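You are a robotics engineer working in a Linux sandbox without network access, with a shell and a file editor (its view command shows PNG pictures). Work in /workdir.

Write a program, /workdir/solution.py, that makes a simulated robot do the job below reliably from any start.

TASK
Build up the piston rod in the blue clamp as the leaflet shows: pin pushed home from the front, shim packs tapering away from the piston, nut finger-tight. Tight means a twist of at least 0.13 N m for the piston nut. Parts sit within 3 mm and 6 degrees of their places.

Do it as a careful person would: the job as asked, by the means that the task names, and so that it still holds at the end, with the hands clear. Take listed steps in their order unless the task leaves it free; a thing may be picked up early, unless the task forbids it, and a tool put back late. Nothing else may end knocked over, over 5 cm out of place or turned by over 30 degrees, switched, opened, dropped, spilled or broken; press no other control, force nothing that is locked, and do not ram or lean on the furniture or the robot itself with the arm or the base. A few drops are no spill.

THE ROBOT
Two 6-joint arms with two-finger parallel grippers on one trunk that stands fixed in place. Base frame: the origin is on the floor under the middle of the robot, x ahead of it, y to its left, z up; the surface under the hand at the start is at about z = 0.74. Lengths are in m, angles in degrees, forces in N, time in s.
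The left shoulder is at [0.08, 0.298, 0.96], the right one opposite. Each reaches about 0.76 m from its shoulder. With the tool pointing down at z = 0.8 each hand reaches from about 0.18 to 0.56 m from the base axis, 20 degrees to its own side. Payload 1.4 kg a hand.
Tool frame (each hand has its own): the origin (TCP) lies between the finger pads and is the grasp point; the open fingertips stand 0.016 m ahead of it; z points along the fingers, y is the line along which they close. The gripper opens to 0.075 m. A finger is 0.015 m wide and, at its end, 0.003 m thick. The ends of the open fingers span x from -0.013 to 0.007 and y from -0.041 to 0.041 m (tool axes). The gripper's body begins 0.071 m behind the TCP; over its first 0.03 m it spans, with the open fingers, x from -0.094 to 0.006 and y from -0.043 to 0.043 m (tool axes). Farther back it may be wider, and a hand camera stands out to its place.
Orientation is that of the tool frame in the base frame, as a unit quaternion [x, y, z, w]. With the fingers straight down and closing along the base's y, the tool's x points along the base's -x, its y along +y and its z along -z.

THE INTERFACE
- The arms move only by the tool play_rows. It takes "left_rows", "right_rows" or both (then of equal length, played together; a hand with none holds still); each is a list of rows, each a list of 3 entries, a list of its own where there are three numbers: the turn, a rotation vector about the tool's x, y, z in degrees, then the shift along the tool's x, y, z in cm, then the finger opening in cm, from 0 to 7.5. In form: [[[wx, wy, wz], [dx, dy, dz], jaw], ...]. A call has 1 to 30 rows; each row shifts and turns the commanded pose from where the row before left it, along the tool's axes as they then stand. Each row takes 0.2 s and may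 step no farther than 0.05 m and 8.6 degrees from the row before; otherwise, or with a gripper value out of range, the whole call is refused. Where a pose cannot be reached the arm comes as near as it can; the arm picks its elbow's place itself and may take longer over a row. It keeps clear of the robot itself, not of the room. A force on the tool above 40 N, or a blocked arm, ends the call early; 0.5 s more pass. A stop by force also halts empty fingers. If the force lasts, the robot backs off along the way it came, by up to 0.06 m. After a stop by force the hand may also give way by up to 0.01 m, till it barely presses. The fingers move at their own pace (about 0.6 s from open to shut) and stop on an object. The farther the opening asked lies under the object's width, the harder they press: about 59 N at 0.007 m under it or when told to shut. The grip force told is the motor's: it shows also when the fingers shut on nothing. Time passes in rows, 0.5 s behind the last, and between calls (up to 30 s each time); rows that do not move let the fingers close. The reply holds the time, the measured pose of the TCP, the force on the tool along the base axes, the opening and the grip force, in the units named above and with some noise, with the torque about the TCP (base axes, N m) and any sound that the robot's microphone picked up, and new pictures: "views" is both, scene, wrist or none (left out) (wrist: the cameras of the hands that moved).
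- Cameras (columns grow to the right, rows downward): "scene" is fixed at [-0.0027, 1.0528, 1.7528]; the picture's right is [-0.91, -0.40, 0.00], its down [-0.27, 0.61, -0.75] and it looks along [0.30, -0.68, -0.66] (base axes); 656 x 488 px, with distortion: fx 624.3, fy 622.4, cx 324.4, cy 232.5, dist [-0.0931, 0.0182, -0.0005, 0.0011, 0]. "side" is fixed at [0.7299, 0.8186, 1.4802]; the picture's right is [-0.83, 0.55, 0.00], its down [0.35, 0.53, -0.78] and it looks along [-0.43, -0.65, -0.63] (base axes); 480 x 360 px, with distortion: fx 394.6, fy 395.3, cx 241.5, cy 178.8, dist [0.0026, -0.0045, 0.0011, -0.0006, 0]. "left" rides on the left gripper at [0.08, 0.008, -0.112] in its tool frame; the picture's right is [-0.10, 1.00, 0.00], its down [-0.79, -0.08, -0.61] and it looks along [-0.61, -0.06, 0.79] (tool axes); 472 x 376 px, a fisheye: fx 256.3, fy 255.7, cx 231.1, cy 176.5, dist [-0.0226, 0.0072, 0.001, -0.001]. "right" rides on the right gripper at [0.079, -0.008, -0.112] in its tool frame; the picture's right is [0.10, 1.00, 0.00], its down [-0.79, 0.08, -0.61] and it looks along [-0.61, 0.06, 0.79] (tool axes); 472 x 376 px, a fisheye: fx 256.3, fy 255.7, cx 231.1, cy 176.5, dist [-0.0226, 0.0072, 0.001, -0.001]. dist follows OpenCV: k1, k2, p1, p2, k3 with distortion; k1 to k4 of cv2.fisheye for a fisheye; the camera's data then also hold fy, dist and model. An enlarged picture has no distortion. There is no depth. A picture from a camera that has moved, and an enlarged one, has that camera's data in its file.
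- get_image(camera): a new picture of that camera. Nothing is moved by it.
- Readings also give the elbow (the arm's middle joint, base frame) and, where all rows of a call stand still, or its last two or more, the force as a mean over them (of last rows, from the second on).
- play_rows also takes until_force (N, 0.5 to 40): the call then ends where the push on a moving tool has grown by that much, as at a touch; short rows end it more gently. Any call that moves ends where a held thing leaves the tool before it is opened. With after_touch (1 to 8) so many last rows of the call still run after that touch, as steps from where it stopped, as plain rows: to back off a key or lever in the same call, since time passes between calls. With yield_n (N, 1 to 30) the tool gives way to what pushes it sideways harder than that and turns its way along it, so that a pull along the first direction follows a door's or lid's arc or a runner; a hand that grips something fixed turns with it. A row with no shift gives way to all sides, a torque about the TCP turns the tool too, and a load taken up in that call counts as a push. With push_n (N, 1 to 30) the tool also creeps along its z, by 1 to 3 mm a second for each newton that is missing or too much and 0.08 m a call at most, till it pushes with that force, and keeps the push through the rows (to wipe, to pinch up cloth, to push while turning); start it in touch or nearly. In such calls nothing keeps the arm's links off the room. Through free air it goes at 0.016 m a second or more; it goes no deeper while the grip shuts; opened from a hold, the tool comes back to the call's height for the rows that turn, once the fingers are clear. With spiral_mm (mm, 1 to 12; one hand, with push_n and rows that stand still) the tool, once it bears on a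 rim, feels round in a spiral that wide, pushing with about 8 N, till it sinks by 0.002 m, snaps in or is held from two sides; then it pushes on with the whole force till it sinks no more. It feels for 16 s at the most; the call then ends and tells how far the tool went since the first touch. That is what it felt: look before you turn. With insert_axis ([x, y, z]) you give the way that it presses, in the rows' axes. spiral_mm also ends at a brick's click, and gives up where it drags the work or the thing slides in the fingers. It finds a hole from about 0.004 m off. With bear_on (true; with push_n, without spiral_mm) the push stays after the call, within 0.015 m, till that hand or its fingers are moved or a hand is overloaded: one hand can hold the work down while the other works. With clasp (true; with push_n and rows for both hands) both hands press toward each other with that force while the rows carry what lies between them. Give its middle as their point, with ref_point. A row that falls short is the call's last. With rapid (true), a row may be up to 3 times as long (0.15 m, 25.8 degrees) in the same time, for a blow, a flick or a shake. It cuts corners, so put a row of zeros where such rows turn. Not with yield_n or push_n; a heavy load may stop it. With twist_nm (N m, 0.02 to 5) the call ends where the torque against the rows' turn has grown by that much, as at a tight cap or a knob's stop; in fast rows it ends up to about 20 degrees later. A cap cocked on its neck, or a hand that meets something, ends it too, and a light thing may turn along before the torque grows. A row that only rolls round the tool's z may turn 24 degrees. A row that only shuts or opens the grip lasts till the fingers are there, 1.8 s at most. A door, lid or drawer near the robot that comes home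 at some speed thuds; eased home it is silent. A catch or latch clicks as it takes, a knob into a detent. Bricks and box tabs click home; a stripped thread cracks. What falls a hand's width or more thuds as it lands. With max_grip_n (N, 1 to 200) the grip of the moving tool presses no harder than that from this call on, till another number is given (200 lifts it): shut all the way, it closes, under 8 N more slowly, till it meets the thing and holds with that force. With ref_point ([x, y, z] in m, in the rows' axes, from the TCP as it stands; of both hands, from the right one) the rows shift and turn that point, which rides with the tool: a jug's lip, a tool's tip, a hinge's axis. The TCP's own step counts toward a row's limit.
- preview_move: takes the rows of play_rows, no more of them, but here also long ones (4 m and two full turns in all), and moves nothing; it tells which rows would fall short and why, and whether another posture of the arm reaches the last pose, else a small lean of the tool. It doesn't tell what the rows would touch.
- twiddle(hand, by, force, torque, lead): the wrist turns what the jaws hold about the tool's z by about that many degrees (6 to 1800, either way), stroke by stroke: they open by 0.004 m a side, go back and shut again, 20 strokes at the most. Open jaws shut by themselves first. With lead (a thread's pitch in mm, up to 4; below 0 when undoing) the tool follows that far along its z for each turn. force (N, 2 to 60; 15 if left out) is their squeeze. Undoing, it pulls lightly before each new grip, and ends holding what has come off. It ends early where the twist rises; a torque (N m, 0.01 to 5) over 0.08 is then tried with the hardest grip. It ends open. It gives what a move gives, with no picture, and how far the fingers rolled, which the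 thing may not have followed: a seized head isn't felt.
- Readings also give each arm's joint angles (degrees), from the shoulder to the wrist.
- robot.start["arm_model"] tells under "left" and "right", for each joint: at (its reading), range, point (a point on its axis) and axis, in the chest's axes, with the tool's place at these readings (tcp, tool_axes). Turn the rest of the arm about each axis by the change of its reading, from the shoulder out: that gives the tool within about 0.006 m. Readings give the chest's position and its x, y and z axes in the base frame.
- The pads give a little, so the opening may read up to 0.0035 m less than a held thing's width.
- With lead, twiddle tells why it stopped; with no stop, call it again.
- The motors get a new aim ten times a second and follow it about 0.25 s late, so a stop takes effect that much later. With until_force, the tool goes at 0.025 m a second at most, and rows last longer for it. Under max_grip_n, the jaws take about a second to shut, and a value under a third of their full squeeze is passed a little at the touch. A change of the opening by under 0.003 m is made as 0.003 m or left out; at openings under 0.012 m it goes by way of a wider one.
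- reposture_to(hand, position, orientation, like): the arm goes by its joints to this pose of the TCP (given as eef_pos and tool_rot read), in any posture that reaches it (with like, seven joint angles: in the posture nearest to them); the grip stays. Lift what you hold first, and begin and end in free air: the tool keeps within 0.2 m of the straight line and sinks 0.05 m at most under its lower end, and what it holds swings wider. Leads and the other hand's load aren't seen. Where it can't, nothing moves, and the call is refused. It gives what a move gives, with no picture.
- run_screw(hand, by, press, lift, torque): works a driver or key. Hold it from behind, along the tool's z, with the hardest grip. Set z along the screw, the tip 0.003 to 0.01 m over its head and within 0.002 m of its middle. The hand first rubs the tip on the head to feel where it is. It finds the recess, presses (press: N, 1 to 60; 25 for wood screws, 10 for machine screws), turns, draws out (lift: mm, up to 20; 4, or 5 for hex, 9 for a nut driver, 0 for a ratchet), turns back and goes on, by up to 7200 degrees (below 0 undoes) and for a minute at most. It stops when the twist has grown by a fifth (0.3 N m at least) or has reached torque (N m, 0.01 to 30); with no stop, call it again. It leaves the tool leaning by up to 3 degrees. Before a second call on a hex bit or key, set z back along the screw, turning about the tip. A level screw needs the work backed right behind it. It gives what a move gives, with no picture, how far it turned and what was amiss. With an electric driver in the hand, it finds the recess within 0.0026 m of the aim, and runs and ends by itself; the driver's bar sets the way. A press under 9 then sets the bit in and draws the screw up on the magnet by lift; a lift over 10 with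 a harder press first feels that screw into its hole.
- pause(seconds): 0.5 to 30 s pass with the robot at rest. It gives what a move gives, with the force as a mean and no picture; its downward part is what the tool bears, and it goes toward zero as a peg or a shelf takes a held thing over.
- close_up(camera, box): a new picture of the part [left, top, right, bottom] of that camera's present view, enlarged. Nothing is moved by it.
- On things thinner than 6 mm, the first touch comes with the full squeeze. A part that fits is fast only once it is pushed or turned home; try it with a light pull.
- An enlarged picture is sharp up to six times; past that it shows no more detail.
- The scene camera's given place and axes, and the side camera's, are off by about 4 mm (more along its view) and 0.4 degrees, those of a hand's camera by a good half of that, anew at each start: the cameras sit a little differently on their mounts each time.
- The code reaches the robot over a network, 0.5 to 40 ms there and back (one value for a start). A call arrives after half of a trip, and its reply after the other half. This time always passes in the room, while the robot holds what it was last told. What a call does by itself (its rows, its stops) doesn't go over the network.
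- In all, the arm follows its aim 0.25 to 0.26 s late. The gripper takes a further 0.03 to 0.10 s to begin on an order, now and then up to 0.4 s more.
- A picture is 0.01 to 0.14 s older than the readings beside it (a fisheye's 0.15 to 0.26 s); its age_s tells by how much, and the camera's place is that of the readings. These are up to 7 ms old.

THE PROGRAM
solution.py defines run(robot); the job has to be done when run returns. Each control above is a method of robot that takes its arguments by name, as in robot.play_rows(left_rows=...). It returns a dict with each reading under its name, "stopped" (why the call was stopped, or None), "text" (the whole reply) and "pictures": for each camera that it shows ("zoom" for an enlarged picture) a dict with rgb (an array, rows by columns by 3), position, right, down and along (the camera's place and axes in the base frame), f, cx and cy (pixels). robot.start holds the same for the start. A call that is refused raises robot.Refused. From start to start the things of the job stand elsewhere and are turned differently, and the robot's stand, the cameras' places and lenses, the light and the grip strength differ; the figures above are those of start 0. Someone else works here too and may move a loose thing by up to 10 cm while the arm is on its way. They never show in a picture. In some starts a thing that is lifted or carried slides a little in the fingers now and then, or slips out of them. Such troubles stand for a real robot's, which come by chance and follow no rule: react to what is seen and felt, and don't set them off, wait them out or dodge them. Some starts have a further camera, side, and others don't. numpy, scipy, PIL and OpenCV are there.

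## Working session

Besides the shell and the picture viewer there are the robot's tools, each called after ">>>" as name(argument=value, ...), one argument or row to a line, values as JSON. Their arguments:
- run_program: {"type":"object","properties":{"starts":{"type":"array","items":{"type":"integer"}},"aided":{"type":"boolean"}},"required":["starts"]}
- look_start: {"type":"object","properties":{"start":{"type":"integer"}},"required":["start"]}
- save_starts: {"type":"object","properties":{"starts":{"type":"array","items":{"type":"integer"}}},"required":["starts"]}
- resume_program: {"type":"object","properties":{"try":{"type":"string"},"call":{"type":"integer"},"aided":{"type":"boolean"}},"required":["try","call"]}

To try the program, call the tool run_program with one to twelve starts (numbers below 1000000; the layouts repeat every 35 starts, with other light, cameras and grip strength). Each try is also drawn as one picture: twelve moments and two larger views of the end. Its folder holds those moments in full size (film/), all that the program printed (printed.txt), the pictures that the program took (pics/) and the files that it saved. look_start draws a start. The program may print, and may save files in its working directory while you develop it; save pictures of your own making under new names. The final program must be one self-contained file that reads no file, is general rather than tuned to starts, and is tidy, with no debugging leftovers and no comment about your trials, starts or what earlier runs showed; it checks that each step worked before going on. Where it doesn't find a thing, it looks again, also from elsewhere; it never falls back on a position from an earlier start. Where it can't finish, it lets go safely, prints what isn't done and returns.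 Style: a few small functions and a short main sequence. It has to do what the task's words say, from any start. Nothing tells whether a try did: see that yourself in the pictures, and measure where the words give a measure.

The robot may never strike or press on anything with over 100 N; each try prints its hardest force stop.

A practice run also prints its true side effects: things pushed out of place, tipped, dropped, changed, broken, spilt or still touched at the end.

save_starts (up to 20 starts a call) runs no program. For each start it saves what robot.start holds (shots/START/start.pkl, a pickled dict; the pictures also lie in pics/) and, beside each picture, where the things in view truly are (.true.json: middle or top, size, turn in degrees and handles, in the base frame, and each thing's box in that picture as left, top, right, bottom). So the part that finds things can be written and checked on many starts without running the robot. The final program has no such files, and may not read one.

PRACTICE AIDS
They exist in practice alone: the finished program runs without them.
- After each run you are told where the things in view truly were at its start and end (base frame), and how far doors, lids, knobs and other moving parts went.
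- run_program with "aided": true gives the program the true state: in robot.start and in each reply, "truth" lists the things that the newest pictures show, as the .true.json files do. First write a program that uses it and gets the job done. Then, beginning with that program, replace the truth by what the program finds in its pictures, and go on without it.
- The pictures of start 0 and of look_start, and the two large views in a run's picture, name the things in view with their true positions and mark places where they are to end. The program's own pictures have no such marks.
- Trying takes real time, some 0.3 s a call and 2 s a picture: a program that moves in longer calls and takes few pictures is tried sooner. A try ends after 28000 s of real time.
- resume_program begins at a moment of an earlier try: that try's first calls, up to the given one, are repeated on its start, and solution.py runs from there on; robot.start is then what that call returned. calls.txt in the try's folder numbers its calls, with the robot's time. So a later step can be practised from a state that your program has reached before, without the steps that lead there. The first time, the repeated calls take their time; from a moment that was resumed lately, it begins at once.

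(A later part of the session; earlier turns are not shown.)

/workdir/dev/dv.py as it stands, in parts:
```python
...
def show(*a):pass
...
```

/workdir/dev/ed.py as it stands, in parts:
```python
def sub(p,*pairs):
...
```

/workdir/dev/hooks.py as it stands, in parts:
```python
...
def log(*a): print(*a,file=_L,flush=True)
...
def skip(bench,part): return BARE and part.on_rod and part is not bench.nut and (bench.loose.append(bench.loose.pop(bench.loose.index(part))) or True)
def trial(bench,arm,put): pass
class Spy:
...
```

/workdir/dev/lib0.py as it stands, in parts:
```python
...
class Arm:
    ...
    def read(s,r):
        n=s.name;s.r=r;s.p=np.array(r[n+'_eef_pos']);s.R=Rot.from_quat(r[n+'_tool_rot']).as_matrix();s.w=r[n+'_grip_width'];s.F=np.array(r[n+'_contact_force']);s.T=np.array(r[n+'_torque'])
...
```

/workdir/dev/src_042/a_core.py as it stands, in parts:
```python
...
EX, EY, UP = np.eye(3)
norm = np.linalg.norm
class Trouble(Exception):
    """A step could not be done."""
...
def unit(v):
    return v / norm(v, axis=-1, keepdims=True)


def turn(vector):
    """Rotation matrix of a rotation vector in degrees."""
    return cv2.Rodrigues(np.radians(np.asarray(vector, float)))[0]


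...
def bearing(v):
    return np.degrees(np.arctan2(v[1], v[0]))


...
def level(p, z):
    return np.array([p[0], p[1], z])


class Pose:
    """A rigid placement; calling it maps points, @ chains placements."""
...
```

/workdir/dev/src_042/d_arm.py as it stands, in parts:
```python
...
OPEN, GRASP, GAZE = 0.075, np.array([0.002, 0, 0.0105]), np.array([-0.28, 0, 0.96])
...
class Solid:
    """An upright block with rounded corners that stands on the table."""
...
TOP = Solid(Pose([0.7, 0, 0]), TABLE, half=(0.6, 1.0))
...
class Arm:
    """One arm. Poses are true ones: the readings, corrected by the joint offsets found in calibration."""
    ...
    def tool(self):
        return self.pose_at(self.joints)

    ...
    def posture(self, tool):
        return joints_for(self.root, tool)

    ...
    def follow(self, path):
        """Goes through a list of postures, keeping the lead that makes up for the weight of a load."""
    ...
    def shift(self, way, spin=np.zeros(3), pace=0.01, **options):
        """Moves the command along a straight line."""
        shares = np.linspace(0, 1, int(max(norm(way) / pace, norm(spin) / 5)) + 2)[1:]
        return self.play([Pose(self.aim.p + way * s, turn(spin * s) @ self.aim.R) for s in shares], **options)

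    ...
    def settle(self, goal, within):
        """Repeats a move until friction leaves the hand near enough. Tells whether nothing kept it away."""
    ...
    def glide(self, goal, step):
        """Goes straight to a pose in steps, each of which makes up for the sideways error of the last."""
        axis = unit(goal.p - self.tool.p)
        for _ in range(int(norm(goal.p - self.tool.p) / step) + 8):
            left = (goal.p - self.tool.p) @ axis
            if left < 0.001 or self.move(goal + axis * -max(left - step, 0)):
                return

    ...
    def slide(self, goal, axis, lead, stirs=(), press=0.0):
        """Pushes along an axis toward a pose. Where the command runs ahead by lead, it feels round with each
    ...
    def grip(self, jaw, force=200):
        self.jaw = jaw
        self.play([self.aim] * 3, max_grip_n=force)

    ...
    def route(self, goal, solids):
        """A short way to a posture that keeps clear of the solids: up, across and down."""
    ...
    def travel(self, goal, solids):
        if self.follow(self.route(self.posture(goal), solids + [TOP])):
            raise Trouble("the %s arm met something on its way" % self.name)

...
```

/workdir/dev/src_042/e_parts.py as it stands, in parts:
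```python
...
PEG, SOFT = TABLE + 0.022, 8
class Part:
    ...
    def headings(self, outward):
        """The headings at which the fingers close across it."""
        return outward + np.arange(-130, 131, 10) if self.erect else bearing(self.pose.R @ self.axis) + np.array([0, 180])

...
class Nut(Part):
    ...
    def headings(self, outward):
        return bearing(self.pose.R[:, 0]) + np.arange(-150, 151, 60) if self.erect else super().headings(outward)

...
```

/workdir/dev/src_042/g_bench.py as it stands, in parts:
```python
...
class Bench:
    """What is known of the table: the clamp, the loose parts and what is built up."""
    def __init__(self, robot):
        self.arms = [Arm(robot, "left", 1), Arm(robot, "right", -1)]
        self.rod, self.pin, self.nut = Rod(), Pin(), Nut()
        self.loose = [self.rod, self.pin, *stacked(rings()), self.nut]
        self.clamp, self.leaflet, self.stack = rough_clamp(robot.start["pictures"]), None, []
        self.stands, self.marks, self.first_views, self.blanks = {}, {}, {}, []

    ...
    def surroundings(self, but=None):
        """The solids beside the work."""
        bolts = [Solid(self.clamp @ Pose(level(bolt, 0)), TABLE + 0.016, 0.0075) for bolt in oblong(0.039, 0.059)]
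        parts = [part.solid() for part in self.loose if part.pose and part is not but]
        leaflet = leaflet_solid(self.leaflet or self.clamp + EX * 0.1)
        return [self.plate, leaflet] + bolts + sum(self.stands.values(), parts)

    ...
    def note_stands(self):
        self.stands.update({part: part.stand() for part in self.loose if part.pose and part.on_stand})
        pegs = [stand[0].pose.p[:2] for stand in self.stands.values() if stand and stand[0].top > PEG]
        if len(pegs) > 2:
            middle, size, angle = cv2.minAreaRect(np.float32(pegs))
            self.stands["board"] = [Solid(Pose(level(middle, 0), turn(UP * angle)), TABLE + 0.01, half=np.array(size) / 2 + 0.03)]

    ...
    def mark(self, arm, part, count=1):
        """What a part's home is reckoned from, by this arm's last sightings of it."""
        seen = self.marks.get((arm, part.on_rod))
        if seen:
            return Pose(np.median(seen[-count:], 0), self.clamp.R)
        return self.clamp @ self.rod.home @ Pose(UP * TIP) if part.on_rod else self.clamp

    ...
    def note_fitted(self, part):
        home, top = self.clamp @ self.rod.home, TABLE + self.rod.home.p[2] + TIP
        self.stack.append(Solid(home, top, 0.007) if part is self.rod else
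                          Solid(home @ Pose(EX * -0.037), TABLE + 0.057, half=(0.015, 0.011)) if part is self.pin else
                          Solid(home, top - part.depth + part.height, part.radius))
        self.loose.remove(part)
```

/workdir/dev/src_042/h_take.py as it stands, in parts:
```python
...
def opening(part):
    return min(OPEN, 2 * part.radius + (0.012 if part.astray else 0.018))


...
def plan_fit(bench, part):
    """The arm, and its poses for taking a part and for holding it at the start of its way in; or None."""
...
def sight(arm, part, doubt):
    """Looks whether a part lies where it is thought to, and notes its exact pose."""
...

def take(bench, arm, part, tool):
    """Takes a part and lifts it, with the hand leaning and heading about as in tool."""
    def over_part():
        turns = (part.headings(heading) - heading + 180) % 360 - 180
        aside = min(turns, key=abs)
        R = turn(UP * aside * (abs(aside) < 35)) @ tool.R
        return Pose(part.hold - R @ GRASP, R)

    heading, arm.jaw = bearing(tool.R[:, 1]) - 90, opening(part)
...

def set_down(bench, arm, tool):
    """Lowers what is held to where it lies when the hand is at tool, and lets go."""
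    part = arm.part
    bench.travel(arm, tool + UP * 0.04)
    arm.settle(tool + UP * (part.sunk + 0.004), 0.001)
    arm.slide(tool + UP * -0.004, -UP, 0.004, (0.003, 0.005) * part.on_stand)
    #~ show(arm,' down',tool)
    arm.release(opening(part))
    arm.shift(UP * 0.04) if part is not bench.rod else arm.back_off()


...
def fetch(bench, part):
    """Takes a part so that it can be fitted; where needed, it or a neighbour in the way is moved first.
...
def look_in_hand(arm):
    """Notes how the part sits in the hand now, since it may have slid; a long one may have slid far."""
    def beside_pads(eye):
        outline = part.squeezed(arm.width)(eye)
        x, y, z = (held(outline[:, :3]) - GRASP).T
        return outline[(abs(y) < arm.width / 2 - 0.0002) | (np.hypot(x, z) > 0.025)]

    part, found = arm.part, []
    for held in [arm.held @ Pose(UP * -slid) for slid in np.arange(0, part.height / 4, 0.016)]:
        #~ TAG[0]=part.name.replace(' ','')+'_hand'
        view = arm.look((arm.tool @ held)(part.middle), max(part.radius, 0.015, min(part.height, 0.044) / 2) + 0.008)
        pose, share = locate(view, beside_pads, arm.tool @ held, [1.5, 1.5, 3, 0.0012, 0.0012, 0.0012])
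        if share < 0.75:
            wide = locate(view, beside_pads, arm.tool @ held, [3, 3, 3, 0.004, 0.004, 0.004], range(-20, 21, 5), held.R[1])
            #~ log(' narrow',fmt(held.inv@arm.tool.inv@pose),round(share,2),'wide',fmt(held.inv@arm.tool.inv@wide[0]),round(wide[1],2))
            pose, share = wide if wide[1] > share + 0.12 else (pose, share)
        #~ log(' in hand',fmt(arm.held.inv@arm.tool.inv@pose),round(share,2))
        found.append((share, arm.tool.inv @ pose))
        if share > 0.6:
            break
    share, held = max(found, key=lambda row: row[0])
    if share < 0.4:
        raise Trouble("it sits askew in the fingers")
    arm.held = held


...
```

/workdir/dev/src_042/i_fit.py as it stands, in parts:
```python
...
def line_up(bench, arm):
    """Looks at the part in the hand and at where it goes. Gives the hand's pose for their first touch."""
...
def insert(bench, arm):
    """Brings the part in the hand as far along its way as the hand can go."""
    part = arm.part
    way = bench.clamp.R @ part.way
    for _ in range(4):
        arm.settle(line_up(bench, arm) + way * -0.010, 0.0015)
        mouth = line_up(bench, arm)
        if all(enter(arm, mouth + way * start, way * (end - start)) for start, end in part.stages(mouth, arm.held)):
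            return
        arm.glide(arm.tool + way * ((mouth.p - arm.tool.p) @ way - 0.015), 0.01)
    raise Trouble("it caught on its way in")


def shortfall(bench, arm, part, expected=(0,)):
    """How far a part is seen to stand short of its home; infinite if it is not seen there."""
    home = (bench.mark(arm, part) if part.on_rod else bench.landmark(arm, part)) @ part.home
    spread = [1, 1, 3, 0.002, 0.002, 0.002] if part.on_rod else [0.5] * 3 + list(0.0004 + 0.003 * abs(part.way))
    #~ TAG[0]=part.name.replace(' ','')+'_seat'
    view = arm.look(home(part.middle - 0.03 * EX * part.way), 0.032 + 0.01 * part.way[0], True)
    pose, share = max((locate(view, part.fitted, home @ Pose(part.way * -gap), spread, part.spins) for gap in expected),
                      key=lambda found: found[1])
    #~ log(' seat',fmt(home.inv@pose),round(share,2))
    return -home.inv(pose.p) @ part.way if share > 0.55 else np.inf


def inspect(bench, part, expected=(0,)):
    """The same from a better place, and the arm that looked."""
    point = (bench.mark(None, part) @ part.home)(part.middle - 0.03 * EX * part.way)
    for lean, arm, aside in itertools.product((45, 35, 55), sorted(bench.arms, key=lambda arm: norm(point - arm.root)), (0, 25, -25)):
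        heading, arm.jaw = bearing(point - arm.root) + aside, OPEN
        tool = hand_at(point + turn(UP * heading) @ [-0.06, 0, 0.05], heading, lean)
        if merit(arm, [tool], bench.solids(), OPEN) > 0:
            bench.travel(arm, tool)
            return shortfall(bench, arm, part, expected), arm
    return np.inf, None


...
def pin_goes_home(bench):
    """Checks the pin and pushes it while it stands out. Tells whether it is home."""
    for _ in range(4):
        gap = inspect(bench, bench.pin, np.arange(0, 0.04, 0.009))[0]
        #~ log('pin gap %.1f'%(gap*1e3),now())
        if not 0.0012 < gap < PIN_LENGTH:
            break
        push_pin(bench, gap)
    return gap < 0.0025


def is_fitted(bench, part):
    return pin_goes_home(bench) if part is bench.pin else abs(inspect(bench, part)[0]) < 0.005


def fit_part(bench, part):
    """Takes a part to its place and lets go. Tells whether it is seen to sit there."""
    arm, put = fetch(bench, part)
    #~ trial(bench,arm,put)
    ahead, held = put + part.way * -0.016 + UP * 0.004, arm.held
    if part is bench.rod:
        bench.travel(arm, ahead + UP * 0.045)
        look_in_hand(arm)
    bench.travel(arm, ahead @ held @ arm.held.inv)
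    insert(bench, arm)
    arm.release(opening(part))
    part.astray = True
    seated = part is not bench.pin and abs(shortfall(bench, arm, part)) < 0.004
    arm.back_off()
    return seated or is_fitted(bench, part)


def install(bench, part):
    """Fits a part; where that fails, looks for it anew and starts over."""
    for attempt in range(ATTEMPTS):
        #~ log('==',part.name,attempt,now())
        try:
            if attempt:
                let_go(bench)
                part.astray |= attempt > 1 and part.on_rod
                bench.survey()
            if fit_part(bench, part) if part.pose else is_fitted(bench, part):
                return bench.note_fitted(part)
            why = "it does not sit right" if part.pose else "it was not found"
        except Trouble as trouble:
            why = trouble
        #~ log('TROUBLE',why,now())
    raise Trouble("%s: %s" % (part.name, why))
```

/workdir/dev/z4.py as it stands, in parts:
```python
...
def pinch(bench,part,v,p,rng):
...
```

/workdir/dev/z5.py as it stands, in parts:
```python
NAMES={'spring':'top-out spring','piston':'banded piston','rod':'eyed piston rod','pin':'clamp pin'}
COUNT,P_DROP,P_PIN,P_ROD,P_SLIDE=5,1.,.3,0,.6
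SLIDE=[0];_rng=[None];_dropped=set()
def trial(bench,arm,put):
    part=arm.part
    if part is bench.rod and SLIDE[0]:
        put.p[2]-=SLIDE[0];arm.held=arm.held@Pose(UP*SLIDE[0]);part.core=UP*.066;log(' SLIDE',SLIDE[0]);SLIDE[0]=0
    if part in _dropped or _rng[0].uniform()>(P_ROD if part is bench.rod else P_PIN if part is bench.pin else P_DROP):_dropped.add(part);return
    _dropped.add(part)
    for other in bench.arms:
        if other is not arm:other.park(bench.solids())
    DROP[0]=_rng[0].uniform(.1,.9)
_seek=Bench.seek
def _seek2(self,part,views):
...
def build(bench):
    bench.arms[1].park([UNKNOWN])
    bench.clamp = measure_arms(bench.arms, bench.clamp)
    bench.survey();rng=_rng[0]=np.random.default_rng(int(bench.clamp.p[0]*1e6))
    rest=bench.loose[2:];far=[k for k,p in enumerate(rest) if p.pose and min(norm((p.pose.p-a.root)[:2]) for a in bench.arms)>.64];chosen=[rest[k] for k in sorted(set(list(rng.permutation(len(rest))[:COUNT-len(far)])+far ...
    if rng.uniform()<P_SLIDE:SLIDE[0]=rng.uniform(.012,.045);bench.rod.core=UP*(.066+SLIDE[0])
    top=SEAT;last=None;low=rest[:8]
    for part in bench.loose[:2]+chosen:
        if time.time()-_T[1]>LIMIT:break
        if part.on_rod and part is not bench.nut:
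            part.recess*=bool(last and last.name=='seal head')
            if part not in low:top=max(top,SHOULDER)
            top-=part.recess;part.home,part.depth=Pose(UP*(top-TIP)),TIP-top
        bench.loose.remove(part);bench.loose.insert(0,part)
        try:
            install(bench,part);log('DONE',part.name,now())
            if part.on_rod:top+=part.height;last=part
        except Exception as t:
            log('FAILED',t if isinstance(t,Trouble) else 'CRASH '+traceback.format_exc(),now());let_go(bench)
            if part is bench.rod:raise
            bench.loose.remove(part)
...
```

```bash
cd /workdir/dev; cat ed.py; cat > /tmp/e1.py <<'E'
from ed import sub
sub('d_arm.py',
('''        if self.follow(self.route(self.posture(goal), solids + [TOP])):
            raise''','''        if self.follow(self.route(self.posture(goal), solids + [TOP])) or norm(self.aim.p - self.read.p) > 0.05:
            self.shift(self.read.p - self.aim.p)
            raise'''))
sub('g_bench.py',
('half=np.array(size) / 2 + 0.03)','half=np.array(size) / 2 + 0.037)'),
('self.stands, self.marks, self.first_views, self.blanks = {}, {}, {}, []','self.stands, self.marks, self.first_views, self.blanks, self.snags = {}, {}, {}, [], []'),
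('return [self.plate, leaflet] + bolts + sum(','return [self.plate, leaflet] + bolts + self.snags + sum('),
('''        self.loose.remove(part)
''','''        self.loose.remove(part)
        self.snags.clear()
'''))
sub('h_take.py',
(('def take(bench','def set_down'),'''def pinch(bench, arm, part, over_part):
    """Lowers the open fingers round a part and shuts them. Tells whether they hold it.
    If something stops the hand on its way down, the fingertips' places are avoided from then on."""
    for trim, doubt in zip(UP * [[0], [-0.002], [0.002]], (0.0012, 0.004, 0.004)):
        arm.settle(over_part() + trim, 0.001)
        sight(arm, part, doubt)
        if not arm.settle(over_part() + trim, 0.0007):
            tips = arm.tool([[0.002, side * arm.width / 2, 0.016] for side in (1, -1)])
            bench.snags += [Solid(Pose(tip), tip[2], 0.005) for tip in tips]
            #~ show(arm,' SNAG',over_part())
            return False
        if part.thin:
            arm.slide(over_part() + UP * -0.014, -UP, 0.010, press=0.007)
        arm.grip(0, part.squeeze)
        #~ show(arm,' grip',over_part())
        give = 0.007 if part.squeeze <= SOFT else 0.00155 if part.thin else 0.003
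        if part.width - give < arm.width < 2 * part.radius + 0.001:
            return True
        arm.grip(opening(part))
        arm.shift(arm.read.p - arm.aim.p)
    return False


def draw_out(arm):
    """Lifts the rod till its foot is seen to be clear of its socket, since it may slide in the fingers."""
    for _ in range(4):
        look_in_hand(arm)
        short = arm.part.pose.p[2] + 0.03 - (arm.tool @ arm.held).p[2]
        #~ log(' draw short %.1f'%(short*1e3))
        if short < 0:
            return
        arm.glide(arm.tool + UP * (short + 0.008), 0.005)
    raise Trouble("it does not come out of its socket")


def take(bench, arm, part, tool):
    """Takes a part and lifts it, with the hand leaning and heading about as in tool."""
    def over_part():
        turns = (part.headings(heading) - heading + 180) % 360 - 180
        aside = min(turns, key=abs)
        R = turn(UP * aside * (abs(aside) < 35)) @ tool.R
        return Pose(part.hold - R @ GRASP, R)

    heading, arm.jaw = bearing(tool.R[:, 1]) - 90, opening(part)
    if len(part.spins) == 1 and part.ready:
        part.pose = part.pose @ Pose(R=turn(UP * (heading - bearing(part.pose.R[:, 0]))))
    standing = part is bench.rod and part.erect
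    back = level(tool.R[:, 2], 0) * -0.035 if standing else UP * 0.04
    bench.travel(arm, tool + back)
    if not sight(arm, part, 0.006):
        raise Trouble("it is no longer where it was")
    arm.settle(over_part() + back / 3, 0.002)
    if not pinch(bench, arm, part, over_part):
        part.astray = True
        arm.shift(arm.read.p - arm.aim.p + back)
        raise Trouble("the grip missed it")
    bench.blanks.append(part.pose(part.bulk))
    held = arm.tool.inv @ part.pose
    arm.part, arm.held = part, held + EY * -held(part.core)[1]
    #~ lifting(arm)
    arm.glide(arm.tool + UP * part.sunk, 0.005)
    arm.shift(UP * 0.03)
    if standing:
        draw_out(arm)


'''),
('part, found = arm.part, []\n    for held in [arm.held @ Pose(UP * -slid) for slid in np.arange(0, part.height / 4, 0.016)]:',
 'part, found, aside = arm.part, [], 0.002 if arm.part.ringed else 0.004\n    for held in [arm.held @ Pose(UP * -slid) for slid in np.arange(0, part.height / 3, 0.016)]:'),
('[3, 3, 3, 0.004, 0.004, 0.004], range','[3, 3, 3, aside, aside, 0.004], range'))
sub('i_fit.py',
('''    """Brings the part in the hand as far along its way as the hand can go."""''',
'''    """Brings the part in the hand as far along its way as the hand can go. The camera judges its distance
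    least well, so the last tries are made nearer and farther."""'''),
('''    for _ in range(4):
        arm.settle(line_up(bench, arm) + way * -0.010, 0.0015)
        mouth = line_up(bench, arm)
''','''    for farther in (0, 0, 0.005, -0.005):
        arm.settle(line_up(bench, arm) + way * -0.010, 0.0015)
        mouth = line_up(bench, arm) + unit(level(arm.tool.R[:, 2], 0)) * farther
'''),
('def shortfall(bench, arm, part, expected=(0,)):','def shortfall(bench, arm, part, expected=(0,), least=0.55):'),
('if share > 0.55 else np.inf','if share > least else np.inf'),
('def inspect(bench, part, expected=(0,)):','def inspect(bench, part, **options):'),
('shortfall(bench, arm, part, expected), arm\n    return np.inf, None','shortfall(bench, arm, part, **options)\n    return np.inf'),
('"""The same from a better place, and the arm that looked."""','"""The same, seen from a better place."""'),
('inspect(bench, bench.pin, np.arange(0, 0.04, 0.009))[0]','inspect(bench, bench.pin, expected=np.arange(0, 0.04, 0.009))'),
('''def is_fitted(bench, part):
    return pin_goes_home(bench) if part is bench.pin else abs(inspect(bench, part)[0]) < 0.005''',
'''def is_fitted(bench, part):
    """Whether a part is seen at its home; a fainter sign of it will do if it was found nowhere else."""
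    return pin_goes_home(bench) if part is bench.pin else abs(inspect(bench, part, least=0.55 if part.pose else 0.48)) < 0.005'''),
('bench.travel(arm, ahead + UP * 0.045)','bench.travel(arm, ahead @ held @ arm.held.inv + UP * 0.045)'),
('attempt > 1 and part.on_rod','attempt > 1 and part is not bench.pin'))
E
python3 /tmp/e1.py 2>&1 || (cp /tmp/e1.py ./e1.py; python3 e1.py); grep -n "ahead, held" -B4 -A10 src/i_fit.py
```

```text
def sub(p,*pairs):
    s=open('/workdir/dev/src/'+p).read()
    for a,b in pairs:
        if isinstance(a,tuple):
            i=s.index(a[0]);j=s.index(a[1],i) if a[1] else len(s);s=s[:i]+b+s[j:]
        else:
            assert s.count(a)==1,(p,a,s.count(a));s=s.replace(a,b)
    open('/workdir/dev/src/'+p,'w').write(s)
Traceback (most recent call last):
  File "/tmp/e1.py", line 1, in <module>
    from ed import sub
ModuleNotFoundError: No module named 'ed'
100-def fit_part(bench, part):
101-    """Takes a part to its place and lets go. Tells whether it is seen to sit there."""
102-    arm, put = fetch(bench, part)
103-    #~ trial(bench,arm,put)
104:    ahead, held = put + part.way * -0.016 + UP * 0.004, arm.held
105-    if part is bench.rod:
106-        bench.travel(arm, ahead @ held @ arm.held.inv + UP * 0.045)
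107-        look_in_hand(arm)
108-    bench.travel(arm, ahead @ held @ arm.held.inv)
109-    insert(bench, arm)
110-    arm.release(opening(part))
111-    part.astray = True
112-    seated = part is not bench.pin and abs(shortfall(bench, arm, part)) < 0.004
113-    arm.back_off()
114-    return seated or is_fitted(bench, part)
```

```bash
cd /workdir/dev; rm e1.py; cat > e2.py <<'E'
from ed import sub
sub('i_fit.py',
(('def fit_part(','    insert(bench, arm)\n    arm.release'),'''def hover_rod(bench, arm, tool):
    """Brings the rod high over the clamp, with the hand about as in tool, and looks how it sits in the fingers.
    Gives the hand's pose with the rod's foot a little above the pocket."""
    rod, flip = bench.rod, Pose(R=turn(UP * 180))
    goal = bench.mark(arm, rod) @ rod.home + UP * (rod.depth + 0.02)
    if (tool @ arm.held).R[:, 0] @ goal.R[:, 0] < 0:
        arm.held, rod.pose = arm.held @ flip, rod.pose @ flip
    bench.travel(arm, goal @ arm.held.inv + UP * 0.045)
    look_in_hand(arm)
    return goal @ arm.held.inv


def fit_part(bench, part):
    """Takes a part to its place and lets go. Tells whether it is seen to sit there."""
    arm, put = fetch(bench, part)
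    #~ trial(bench,arm,put)
    bench.travel(arm, hover_rod(bench, arm, put) if part is bench.rod else put + part.way * -0.016 + UP * 0.004)
'''))
E
python3 e2.py; rm e2.py; sed -i 's/^def trial(bench,arm,put): pass/def trial(bench,arm,put): pass\ndef lifting(arm): pass/' hooks.py; cat feas.py; cat build.py; grep -n "^ plan" runs/04[12]_*/log.txt | grep "0.8234" | sed -E 's/ +/ /g; s/\[ /[/g' | cut -c6-110 | head -30
```

```text
from t_tiles import *
import json
C=json.load(open('clamps.json'))
LF=json.load(open('leaflets.json'))
class R: pass
def layout(s,shift=np.zeros(3)):
    r=R();r.start=start(s);b=Bench(r);P=places(s);P['nut washer']=P['small black washer']
    P['rod']=P['pin']@Pin.socket
    b.loose.remove(b.nut);b.clamp=b.clamp+shift
    for p in b.loose:
        p.pose=P[p.name]+shift

    l=LF.get(str(s),[.2,0,0]);b.leaflet=b.clamp@Pose([l[0],l[1],0],turn(UP*l[2]))
    b.note_stands();return b
ln=lambda t:round(-elevation(t.R[:,0]))
def steps(b,p):
    o=''
    for k in range(4):
        d=plan_fit(b,p)
        if d:return o+d[0].name[0]+('%d'%ln(d[2]) if ln(d[2])!=45 else '')
        try:a,tk,put=plan_move(b,p)
        except TypeError:
            try:a,tk,way=plan_drag(b,p)
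            except Trouble:return o+'%s:NONE(%.2f,%.2f)'%(p.name,*p.pose.p[:2])
            q=a.posture(tk);o+='[drag %s %s%.0f roll %.0f way %s]'%(p.name,a.name[0],90+elevation(tk.R[:,2]),q[5],(way[:2]*1e3).round());p.pose=p.pose+way*.8;continue
        o+='[%s %s%d>%d]'%(p.name if not k else '',a.name[0],ln(tk),ln(put));L=put@tk.inv@p.pose;p.on_stand=False;p.pose=toppled(p,L)
    return o+'LOOP'
if __name__=='__main__':
  for s in map(int,sys.argv[1:]):
    b=layout(s,np.array([-.008,0,0]));out=[];t=time.time()
    for p in list(b.loose):
        out.append(steps(b,p));b.note_fitted(p)
    print(s,b.clamp.p[:2],' '.join(out),'t %.0f'%(time.time()-t),flush=True)
import sys,glob,base64,zlib,re
s=''.join(open(f).read() for f in sorted(glob.glob('/workdir/dev/src/*.py')))
if len(sys.argv)>1:
    s=s.replace('#~ ','')+'\n'+open('/workdir/dev/hooks.py').read()
    for a in sys.argv[1:]:
        if a.endswith('.pk'): s+='\nSTATE=%r\n'%base64.b64encode(zlib.compress(open(glob.glob('/workdir/runs/'+a)[0],'rb').read()))
        else: s+='\n'+open('/workdir/dev/'+a).read()
else: s=re.sub(r'(?m)^ *#~ .*\n','',s)
open('/workdir/solution.py','w').write(s.rstrip('\n')+'\n')
compile(s,'solution.py','exec')grep: runs/04[12]_*/log.txt: No such file or directory
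```

```bash
cd /workdir/dev; python3 - <<'E'
s=open('z5.py').read()
s=s.replace("COUNT,P_DROP,P_PIN,P_ROD,P_SLIDE=5,1.,.3,0,.6","COUNT,P_DROP,P_PIN,P_ROD,P_SLIDE=4,1.,0,.5,.7")
s=s.replace('''    if part is bench.rod and SLIDE[0]:
        put.p[2]-=SLIDE[0];arm.held=arm.held@Pose(UP*SLIDE[0]);part.core=UP*.066;log(' SLIDE',SLIDE[0]);SLIDE[0]=0
''','')
s=s.replace("_seek=Bench.seek",'''_skip=[0];_glide=Arm.glide;_shift=Arm.shift
def lifting(arm):
    part=arm.part
    if part.name=='rod' and SLIDE[0]:
        log(' SLIDE',SLIDE[0]);arm.part=None;arm.grip(.02);arm.shift(UP*SLIDE[0]);arm.grip(0);arm.part=part;SLIDE[0]=0;_skip[0]=2*(_rng[0].uniform()<.7);log(' skip',_skip[0])
def _g(self,*a,**k):
    if _skip[0]:_skip[0]-=1
    else:return _glide(self,*a,**k)
def _s(self,*a,**k):
    if _skip[0]:_skip[0]-=1
    else:return _shift(self,*a,**k)
Arm.glide=_g;Arm.shift=_s
_seek=Bench.seek''')
s=s.replace("if p.pose and min(norm((p.pose.p-a.root)[:2]) for a in bench.arms)>.64];","if p.pose and not plan_fit(bench,p)];_dropped.update(rest[k] for k in far);")
s=s.replace("[:COUNT-len(far)]","[:max(COUNT-len(far),0)]")
s=s.replace("SLIDE[0]=rng.uniform(.012,.045);bench.rod.core=UP*(.066+SLIDE[0])","SLIDE[0]=rng.uniform(.015,.06)")
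open('z5.py','w').write(s)
E
python3 build.py z5.py; cp -r src src_043; cd ..
```

```text
(no output)
```

>>> run_program(
  starts=[76,83,84,85,86,90,99,107],
  aided=true,
)

```text
start 76: the program ran to its end; ended at 1661 s after 1141 calls; force stops 0; side effects: none; picture: runs/043_start76/film.png
truly, at the start (base frame, m): eyed piston rod middle [0.487, 0.321, 0.852], turned -127.0 degrees; clamp pin middle [0.428, 0.24, 0.772], turned -127.0 degrees; bump washer middle [0.47, -0.171, 0.763], turned -92.0 degrees; bump rubber middle [0.319, 0.445, 0.755], turned -44.0 degrees; end cover middle [0.496, -0.017, 0.746], turned -77.0 degrees; seal head middle [0.304, 0.133, 0.751], turned 176.0 degrees; rod seal middle [0.214, -0.105, 0.744], turned -73.0 degrees; seal keeper middle [0.323, -0.238, 0.763], turned -92.0 degrees; top-out spring middle [0.263, 0.055, 0.755], turned -77.0 degrees; spring collar middle [0.197, 0.297, 0.744], turned 52.0 degrees; stop plate middle [0.393, -0.313, 0.764], turned -92.0 degrees; small shim pack middle [0.467, -0.243, 0.763], turned -92.0 degrees; large shim pack middle [0.321, -0.31, 0.763], turned -92.0 degrees; banded piston middle [0.303, 0.209, 0.747], turned -120.0 degrees; large shim pack middle [0.395, -0.241, 0.763], turned -92.0 degrees; medium shim pack middle [0.326, -0.166, 0.763], turned -92.0 degrees
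truly, at the end (base frame, m): eyed piston rod middle [0.38, 0.03, 0.876], turned -90.0 degrees; clamp pin middle [0.369, 0.03, 0.788], turned -89.0 degrees; bump washer middle [0.38, 0.03, 0.811], turned -112.0 degrees; bump rubber middle [0.319, 0.445, 0.755], turned -44.0 degrees; end cover middle [0.496, -0.017, 0.746], turned -77.0 degrees; seal head middle [0.304, 0.133, 0.751], turned 176.0 degrees; rod seal middle [0.214, -0.105, 0.744], turned -73.0 degrees; seal keeper middle [0.38, 0.03, 0.814], turned -56.0 degrees; top-out spring middle [0.25, 0.15, 0.755], turned -75.0 degrees; spring collar middle [0.197, 0.297, 0.744], turned 52.0 degrees; stop plate middle [0.393, -0.312, 0.764], turned -92.0 degrees; small shim pack middle [0.467, -0.243, 0.763], turned -92.0 degrees; large shim pack middle [0.38, 0.03, 0.935], turned -84.0 degrees; banded piston middle [0.303, 0.209, 0.747], turned -120.0 degrees; large shim pack middle [0.395, -0.24, 0.763], turned -92.0 degrees; medium shim pack middle [0.38, 0.03, 0.937], turned -111.0 degrees

start 83: the program ran to its end; ended at 1061 s after 806 calls; force stops 0; side effects: vr nut on the floor; picture: runs/043_start83/film.png
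truly, at the start (base frame, m): eyed piston rod middle [0.427, 0.345, 0.852], turned -57.0 degrees; clamp pin middle [0.483, 0.262, 0.772], turned -57.0 degrees; bump washer middle [0.565, -0.138, 0.763], turned -94.0 degrees; bump rubber middle [0.292, 0.545, 0.755], turned -88.0 degrees; end cover middle [0.593, 0.037, 0.746], turned -118.0 degrees; seal head middle [0.207, 0.402, 0.751], turned -135.0 degrees; rod seal middle [0.237, 0.076, 0.744], turned 172.0 degrees; seal keeper middle [0.416, -0.199, 0.763], turned -94.0 degrees; top-out spring middle [0.344, 0.043, 0.755], turned -40.0 degrees; spring collar middle [0.325, 0.113, 0.744], turned 162.0 degrees; stop plate middle [0.482, -0.276, 0.764], turned -94.0 degrees; small shim pack middle [0.559, -0.21, 0.763], turned -94.0 degrees; large shim pack middle [0.41, -0.271, 0.763], turned -94.0 degrees; banded piston middle [0.301, 0.232, 0.747], turned -95.0 degrees; large shim pack middle [0.488, -0.205, 0.763], turned -94.0 degrees; medium shim pack middle [0.421, -0.127, 0.763], turned -94.0 degrees
truly, at the end (base frame, m): eyed piston rod middle [0.43, 0.08, 0.876], turned -90.0 degrees; clamp pin middle [0.419, 0.08, 0.788], turned -90.0 degrees; bump washer middle [0.565, -0.138, 0.763], turned -94.0 degrees; bump rubber middle [0.292, 0.545, 0.755], turned -88.0 degrees; end cover middle [0.593, 0.037, 0.746], turned -118.0 degrees; seal head middle [0.43, 0.08, 0.821], turned 158.0 degrees; rod seal middle [0.237, 0.076, 0.744], turned 172.0 degrees; seal keeper middle [0.416, -0.199, 0.763], turned -94.0 degrees; top-out spring middle [0.344, 0.043, 0.755], turned -40.0 degrees; spring collar middle [0.325, 0.113, 0.744], turned 162.0 degrees; stop plate middle [0.482, -0.276, 0.764], turned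 -95.0 degrees; small shim pack middle [0.559, -0.21, 0.763], turned -95.0 degrees; large shim pack middle [0.41, -0.271, 0.763], turned -94.0 degrees; banded piston middle [0.301, 0.232, 0.747], turned -95.0 degrees; large shim pack middle [0.43, 0.08, 0.935], turned -102.0 degrees; medium shim pack middle [0.43, 0.08, 0.937], turned -64.0 degrees

start 84: the program ran to its end; ended at 1987 s after 1423 calls; force stops 0; side effects: none; picture: runs/043_start84/film.png
truly, at the start (base frame, m): eyed piston rod middle [0.597, 0.36, 0.852], turned -87.0 degrees; clamp pin middle [0.604, 0.26, 0.772], turned -87.0 degrees; bump washer middle [0.539, -0.112, 0.763], turned -91.0 degrees; bump rubber middle [0.592, 0.492, 0.755], turned 75.0 degrees; end cover middle [0.392, -0.014, 0.746], turned 107.0 degrees; seal head middle [0.493, 0.304, 0.751], turned -70.0 degrees; rod seal middle [0.614, 0.173, 0.744], turned -71.0 degrees; seal keeper middle [0.393, -0.181, 0.763], turned -91.0 degrees; top-out spring middle [0.747, 0.213, 0.755], turned -134.0 degrees; spring collar middle [0.358, 0.428, 0.744], turned 91.0 degrees; stop plate middle [0.463, -0.254, 0.764], turned -91.0 degrees; small shim pack middle [0.537, -0.184, 0.763], turned -91.0 degrees; large shim pack middle [0.391, -0.253, 0.763], turned -91.0 degrees; banded piston middle [0.375, 0.219, 0.747], turned -90.0 degrees; large shim pack middle [0.465, -0.182, 0.763], turned -91.0 degrees; medium shim pack middle [0.395, -0.109, 0.763], turned -91.0 degrees
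truly, at the end (base frame, m): eyed piston rod middle [0.53, 0.03, 0.876], turned 90.0 degrees; clamp pin middle [0.518, 0.03, 0.788], turned -90.0 degrees; bump washer middle [0.539, -0.112, 0.763], turned -92.0 degrees; bump rubber middle [0.592, 0.492, 0.755], turned 75.0 degrees; end cover middle [0.392, -0.014, 0.746], turned 107.0 degrees; seal head middle [0.492, 0.304, 0.751], turned -70.0 degrees; rod seal middle [0.614, 0.173, 0.744], turned -71.0 degrees; seal keeper middle [0.393, -0.181, 0.763], turned -91.0 degrees; top-out spring middle [0.777, 0.343, 0.751], turned -118.0 degrees; spring collar middle [0.53, 0.03, 0.815], turned 37.0 degrees; stop plate middle [0.463, -0.254, 0.764], turned -91.0 degrees; small shim pack middle [0.537, -0.184, 0.763], turned -91.0 degrees; large shim pack middle [0.391, -0.253, 0.763], turned -91.0 degrees; banded piston middle [0.375, 0.219, 0.747], turned -90.0 degrees; large shim pack middle [0.465, -0.183, 0.763], turned -90.0 degrees; medium shim pack middle [0.395, -0.109, 0.763], turned -91.0 degrees

start 85: the program ran to its end; ended at 1706 s after 869 calls; force stops 0; side effects: none; picture: runs/043_start85/film.png
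truly, at the start (base frame, m): eyed piston rod middle [0.43, 0.397, 0.852], turned -94.0 degrees; clamp pin middle [0.424, 0.297, 0.772], turned -94.0 degrees; bump washer middle [0.341, -0.118, 0.763], turned -52.0 degrees; bump rubber middle [0.258, 0.114, 0.755], turned -40.0 degrees; end cover middle [0.488, 0.049, 0.746], turned 73.0 degrees; seal head middle [0.267, 0.533, 0.751], turned -37.0 degrees; rod seal middle [0.279, 0.05, 0.744], turned -90.0 degrees; seal keeper middle [0.272, -0.263, 0.763], turned -52.0 degrees; top-out spring middle [0.377, 0.21, 0.755], turned -75.0 degrees; spring collar middle [0.535, 0.251, 0.744], turned -155.0 degrees; stop plate middle [0.373, -0.276, 0.764], turned -52.0 degrees; small shim pack middle [0.385, -0.175, 0.763], turned -52.0 degrees; large shim pack middle [0.316, -0.32, 0.763], turned -52.0 degrees; banded piston middle [0.216, 0.306, 0.747], turned -99.0 degrees; large shim pack middle [0.328, -0.219, 0.763], turned -52.0 degrees; medium shim pack middle [0.227, -0.206, 0.763], turned -52.0 degrees
truly, at the end (base frame, m): eyed piston rod middle [0.38, 0.08, 0.876], turned -90.0 degrees; clamp pin middle [0.369, 0.08, 0.788], turned -90.0 degrees; bump washer middle [0.341, -0.118, 0.763], turned -52.0 degrees; bump rubber middle [0.258, 0.114, 0.755], turned -40.0 degrees; end cover middle [0.488, 0.049, 0.746], turned 73.0 degrees; seal head middle [0.38, 0.08, 0.821], turned -139.0 degrees; rod seal middle [0.279, 0.05, 0.744], turned -90.0 degrees; seal keeper middle [0.272, -0.263, 0.763], turned -52.0 degrees; top-out spring middle [0.38, 0.08, 0.843], turned -100.0 degrees; spring collar middle [0.535, 0.251, 0.744], turned -155.0 degrees; stop plate middle [0.373, -0.276, 0.764], turned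 -52.0 degrees; small shim pack middle [0.385, -0.175, 0.763], turned -52.0 degrees; large shim pack middle [0.316, -0.32, 0.763], turned -52.0 degrees; banded piston middle [0.216, 0.306, 0.747], turned -99.0 degrees; large shim pack middle [0.328, -0.219, 0.763], turned -52.0 degrees; medium shim pack middle [0.227, -0.206, 0.763], turned -52.0 degrees

start 86: the program ran to its end; ended at 1070 s after 866 calls; force stops 0; side effects: none; picture: runs/043_start86/film.png
truly, at the start (base frame, m): eyed piston rod middle [0.544, 0.411, 0.852], turned -107.0 degrees; clamp pin middle [0.516, 0.314, 0.772], turned -107.0 degrees; bump washer middle [0.646, -0.168, 0.763], turned -111.0 degrees; bump rubber middle [0.671, 0.067, 0.755], turned 162.0 degrees; end cover middle [0.404, 0.473, 0.746], turned -151.0 degrees; seal head middle [0.499, 0.566, 0.751], turned -126.0 degrees; rod seal middle [0.423, 0.041, 0.744], turned 39.0 degrees; seal keeper middle [0.486, -0.185, 0.763], turned -111.0 degrees; top-out spring middle [0.317, 0.032, 0.755], turned 32.0 degrees; spring collar middle [0.785, 0.348, 0.744], turned -148.0 degrees; stop plate middle [0.528, -0.277, 0.764], turned -111.0 degrees; small shim pack middle [0.621, -0.235, 0.763], turned -111.0 degrees; large shim pack middle [0.461, -0.252, 0.763], turned -111.0 degrees; banded piston middle [0.394, 0.239, 0.747], turned -67.0 degrees; large shim pack middle [0.554, -0.21, 0.763], turned -111.0 degrees; medium shim pack middle [0.512, -0.117, 0.763], turned -111.0 degrees
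truly, at the end (base frame, m): eyed piston rod middle [0.53, 0.08, 0.876], turned -90.0 degrees; clamp pin middle [0.519, 0.079, 0.788], turned -90.0 degrees; bump washer middle [0.646, -0.168, 0.763], turned -111.0 degrees; bump rubber middle [0.671, 0.067, 0.755], turned 162.0 degrees; end cover middle [0.404, 0.473, 0.746], turned -151.0 degrees; seal head middle [0.53, 0.08, 0.821], turned 5.0 degrees; rod seal middle [0.423, 0.041, 0.744], turned 39.0 degrees; seal keeper middle [0.486, -0.185, 0.763], turned -111.0 degrees; top-out spring middle [0.317, 0.032, 0.755], turned 32.0 degrees; spring collar middle [0.785, 0.348, 0.744], turned -148.0 degrees; stop plate middle [0.528, -0.277, 0.764], turned -111.0 degrees; small shim pack middle [0.53, 0.08, 0.935], turned -134.0 degrees; large shim pack middle [0.461, -0.252, 0.763], turned -111.0 degrees; banded piston middle [0.394, 0.239, 0.747], turned -67.0 degrees; large shim pack middle [0.53, 0.08, 0.937], turned -109.0 degrees; medium shim pack middle [0.512, -0.117, 0.763], turned -111.0 degrees

start 90: the program ran to its end; ended at 811 s after 633 calls; force stops 0; side effects: none; picture: runs/043_start90/film.png
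truly, at the start (base frame, m): eyed piston rod middle [0.496, 0.377, 0.852], turned -86.0 degrees; clamp pin middle [0.504, 0.277, 0.772], turned -86.0 degrees; bump washer middle [0.472, -0.152, 0.763], turned -111.0 degrees; bump rubber middle [0.211, 0.304, 0.755], turned -61.0 degrees; end cover middle [0.258, 0.029, 0.746], turned -124.0 degrees; seal head middle [0.313, 0.406, 0.751], turned -157.0 degrees; rod seal middle [0.196, -0.036, 0.744], turned -142.0 degrees; seal keeper middle [0.312, -0.167, 0.763], turned -111.0 degrees; top-out spring middle [0.438, 0.471, 0.755], turned 80.0 degrees; spring collar middle [0.23, 0.398, 0.744], turned 53.0 degrees; stop plate middle [0.353, -0.26, 0.764], turned -111.0 degrees; small shim pack middle [0.446, -0.219, 0.763], turned -111.0 degrees; large shim pack middle [0.286, -0.234, 0.763], turned -111.0 degrees; banded piston middle [0.36, 0.246, 0.747], turned 127.0 degrees; large shim pack middle [0.379, -0.193, 0.763], turned -111.0 degrees; medium shim pack middle [0.337, -0.1, 0.763], turned -111.0 degrees
truly, at the end (base frame, m): eyed piston rod middle [0.38, 0.08, 0.876], turned 90.0 degrees; clamp pin middle [0.369, 0.08, 0.788], turned -90.0 degrees; bump washer middle [0.472, -0.152, 0.763], turned -111.0 degrees; bump rubber middle [0.38, 0.08, 0.825], turned -62.0 degrees; end cover middle [0.38, 0.08, 0.846], turned -144.0 degrees; seal head middle [0.313, 0.406, 0.751], turned -157.0 degrees; rod seal middle [0.38, 0.08, 0.856], turned -132.0 degrees; seal keeper middle [0.312, -0.167, 0.763], turned -111.0 degrees; top-out spring middle [0.438, 0.471, 0.755], turned 80.0 degrees; spring collar middle [0.23, 0.398, 0.744], turned 53.0 degrees; stop plate middle [0.353, -0.26, 0.764], turned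 -111.0 degrees; small shim pack middle [0.446, -0.219, 0.763], turned -111.0 degrees; large shim pack middle [0.286, -0.234, 0.763], turned -111.0 degrees; banded piston middle [0.36, 0.246, 0.747], turned 127.0 degrees; large shim pack middle [0.379, -0.193, 0.763], turned -111.0 degrees; medium shim pack middle [0.337, -0.1, 0.763], turned -111.0 degrees

start 99: the program ran to its end; ended at 825 s after 620 calls; force stops 0; side effects: none; picture: runs/043_start99/film.png
truly, at the start (base frame, m): eyed piston rod middle [0.594, 0.456, 0.852], turned -98.0 degrees; clamp pin middle [0.582, 0.357, 0.772], turned -98.0 degrees; bump washer middle [0.555, 0.007, 0.763], turned -83.0 degrees; bump rubber middle [0.441, 0.49, 0.755], turned -92.0 degrees; end cover middle [0.331, 0.561, 0.746], turned -161.0 degrees; seal head middle [0.413, 0.264, 0.751], turned 135.0 degrees; rod seal middle [0.484, 0.302, 0.744], turned 23.0 degrees; seal keeper middle [0.422, -0.083, 0.763], turned -83.0 degrees; top-out spring middle [0.61, 0.204, 0.755], turned 76.0 degrees; spring collar middle [0.332, 0.479, 0.744], turned 119.0 degrees; stop plate middle [0.502, -0.145, 0.764], turned -83.0 degrees; small shim pack middle [0.564, -0.064, 0.763], turned -83.0 degrees; large shim pack middle [0.431, -0.154, 0.763], turned -83.0 degrees; banded piston middle [0.344, 0.365, 0.747], turned -97.0 degrees; large shim pack middle [0.493, -0.074, 0.763], turned -83.0 degrees; medium shim pack middle [0.412, -0.012, 0.763], turned -83.0 degrees
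truly, at the end (base frame, m): eyed piston rod middle [0.317, 0.182, 0.748], turned -125.0 degrees; clamp pin middle [0.581, 0.358, 0.772], turned -98.0 degrees; bump washer middle [0.555, 0.007, 0.763], turned -83.0 degrees; bump rubber middle [0.441, 0.49, 0.755], turned -92.0 degrees; end cover middle [0.331, 0.561, 0.746], turned -161.0 degrees; seal head middle [0.413, 0.264, 0.751], turned 135.0 degrees; rod seal middle [0.484, 0.302, 0.744], turned 23.0 degrees; seal keeper middle [0.422, -0.083, 0.763], turned -83.0 degrees; top-out spring middle [0.61, 0.204, 0.755], turned 76.0 degrees; spring collar middle [0.332, 0.479, 0.744], turned 119.0 degrees; stop plate middle [0.502, -0.145, 0.764], turned -83.0 degrees; small shim pack middle [0.564, -0.064, 0.763], turned -83.0 degrees; large shim pack middle [0.431, -0.154, 0.763], turned -83.0 degrees; banded piston middle [0.332, 0.354, 0.747], turned -88.0 degrees; large shim pack middle [0.493, -0.074, 0.763], turned -83.0 degrees; medium shim pack middle [0.412, -0.012, 0.763], turned -83.0 degrees
Not done: rod: it slipped out of the fingers | still loose: rod, pin, bump washer, bump rubber, end cover, seal head, rod seal, seal keeper, spring, spring collar, stop plate, small blue shims, large blue shims, piston, large silver shims, medium silver shims, small silver shims, nut washer, nut

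start 107: the program ran to its end; ended at 1689 s after 1111 calls; force stops 0; side effects: none; picture: runs/043_start107/film.png
truly, at the start (base frame, m): eyed piston rod middle [0.518, 0.403, 0.852], turned -63.0 degrees; clamp pin middle [0.565, 0.314, 0.772], turned -63.0 degrees; bump washer middle [0.489, -0.062, 0.763], turned -59.0 degrees; bump rubber middle [0.431, 0.615, 0.755], turned -116.0 degrees; end cover middle [0.688, -0.028, 0.746], turned -53.0 degrees; seal head middle [0.695, 0.521, 0.751], turned -83.0 degrees; rod seal middle [0.354, 0.241, 0.744], turned 15.0 degrees; seal keeper middle [0.402, -0.198, 0.763], turned -59.0 degrees; top-out spring middle [0.368, 0.163, 0.755], turned -54.0 degrees; spring collar middle [0.464, 0.514, 0.744], turned 58.0 degrees; stop plate middle [0.5, -0.223, 0.764], turned -59.0 degrees; small shim pack middle [0.526, -0.124, 0.763], turned -59.0 degrees; large shim pack middle [0.438, -0.26, 0.763], turned -59.0 degrees; banded piston middle [0.374, 0.363, 0.747], turned -86.0 degrees; large shim pack middle [0.464, -0.161, 0.763], turned -59.0 degrees; medium shim pack middle [0.365, -0.136, 0.763], turned -59.0 degrees
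truly, at the end (base frame, m):
```

```bash
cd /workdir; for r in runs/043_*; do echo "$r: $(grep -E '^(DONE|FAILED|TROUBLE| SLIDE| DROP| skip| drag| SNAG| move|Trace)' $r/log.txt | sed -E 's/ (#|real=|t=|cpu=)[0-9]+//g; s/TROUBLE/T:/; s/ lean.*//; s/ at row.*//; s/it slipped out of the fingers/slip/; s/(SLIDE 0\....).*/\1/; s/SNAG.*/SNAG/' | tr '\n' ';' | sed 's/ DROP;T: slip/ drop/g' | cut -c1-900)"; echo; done
```

```text
runs/043_start107:  SLIDE 0.018; skip 2;DONE rod;DONE pin; drag left; dragged err [ 2.1 -1.  -2.6] rot [-1.4 -3.4  0. ] F [ 2.1 -0.3  0. ] w 0.0 44.2;DONE end cover; drop; move spring left;DONE spring; drop; move small blue shims left;T: it is no longer where it was; move small blue shims left;T: it is no longer where it was;T: it was not found;FAILED small blue shims: it was not found; drop;DONE piston;

runs/043_start76:  SLIDE 0.036; skip 0; drop; move rod left; move spring left;T: it is no longer where it was;DONE rod;DONE pin; drop;DONE bump washer; drop;DONE seal keeper; drop;DONE large blue shims; drop;T: it was not found;DONE medium silver shims;

runs/043_start83:  SLIDE 0.020; skip 2;DONE rod;DONE pin; move seal head left;DONE seal head; drop; move large silver shims right;DONE large silver shims; drop;DONE medium silver shims; drop;DONE nut;

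runs/043_start84:  SLIDE 0.025; skip 2; drop; move rod left;DONE rod;DONE pin; drag left; dragged err [ -8.5  -1.  -16.3] rot [-0.4  0.3  0.4] F [ 1.  -0.2  0. ] w 0.0 45.7; drag left;T: it is no longer where it was; drag left; dragged err [ -7.6   0.4 -15.6] rot [ 0.1  0.4 -0.1] F [ 3.4 -1.4 -0.9] w 0.0 41.3; drag left; dragged err [  0.8   0.4 -17.3] rot [ 0.5  0.9 -0.1] F [ 2.1 -0.3 -0.3] w 0.0 41.3; drag left;T: it is no longer where it was; drag left; dragged err [ -9.4   1.1 -18.7] rot [ 0.2 -0.3  0.1] F [0.  0.6 1. ] w 0.0 44.9; drag left;T: it is no longer where it was; drag left; dragged err [ -4.9  -2.4 -12.4] rot [-0.  -1.6 -0.1] F [ 2.5 -0.1  0.5] w 0.0 39.9; drag left;T: it is no longer where it was;FAILED spring: it is no longer where it was; drop;DONE spring collar; drop; move small silver shims right; SNAG;T: the grip missed it;T: the grip missed it; SNAG;T: the grip missed it;FAILED small

runs/043_start85:  SLIDE 0.057; skip 0;DONE rod;DONE pin; drop;DONE seal head; drop; move spring left;T: it does not sit right;T: it was not found;T: it was not found;FAILED spring: it was not found;

runs/043_start86:  SLIDE 0.044; skip 2;DONE rod;DONE pin; drop; move seal head left; move seal head left;DONE seal head;T: it lies out of reach;T: it lies out of reach;T: it lies out of reach;T: it lies out of reach;FAILED spring collar: it lies out of reach; drop;DONE small blue shims; drop; move large silver shims right;DONE large silver shims;

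runs/043_start90:  SLIDE 0.026; skip 0; drop; move rod left;DONE rod;DONE pin; move bump rubber left;DONE bump rubber; drop;DONE end cover; move rod seal left;DONE rod seal;

runs/043_start99:  SLIDE 0.038; skip 2; drop; move rod left; move rod left; move rod left; move rod left; move rod left; move rod left;T: it could not be brought to hand; SNAG;T: the grip missed it; move rod left;T: slip;FAILED rod: slip;
```

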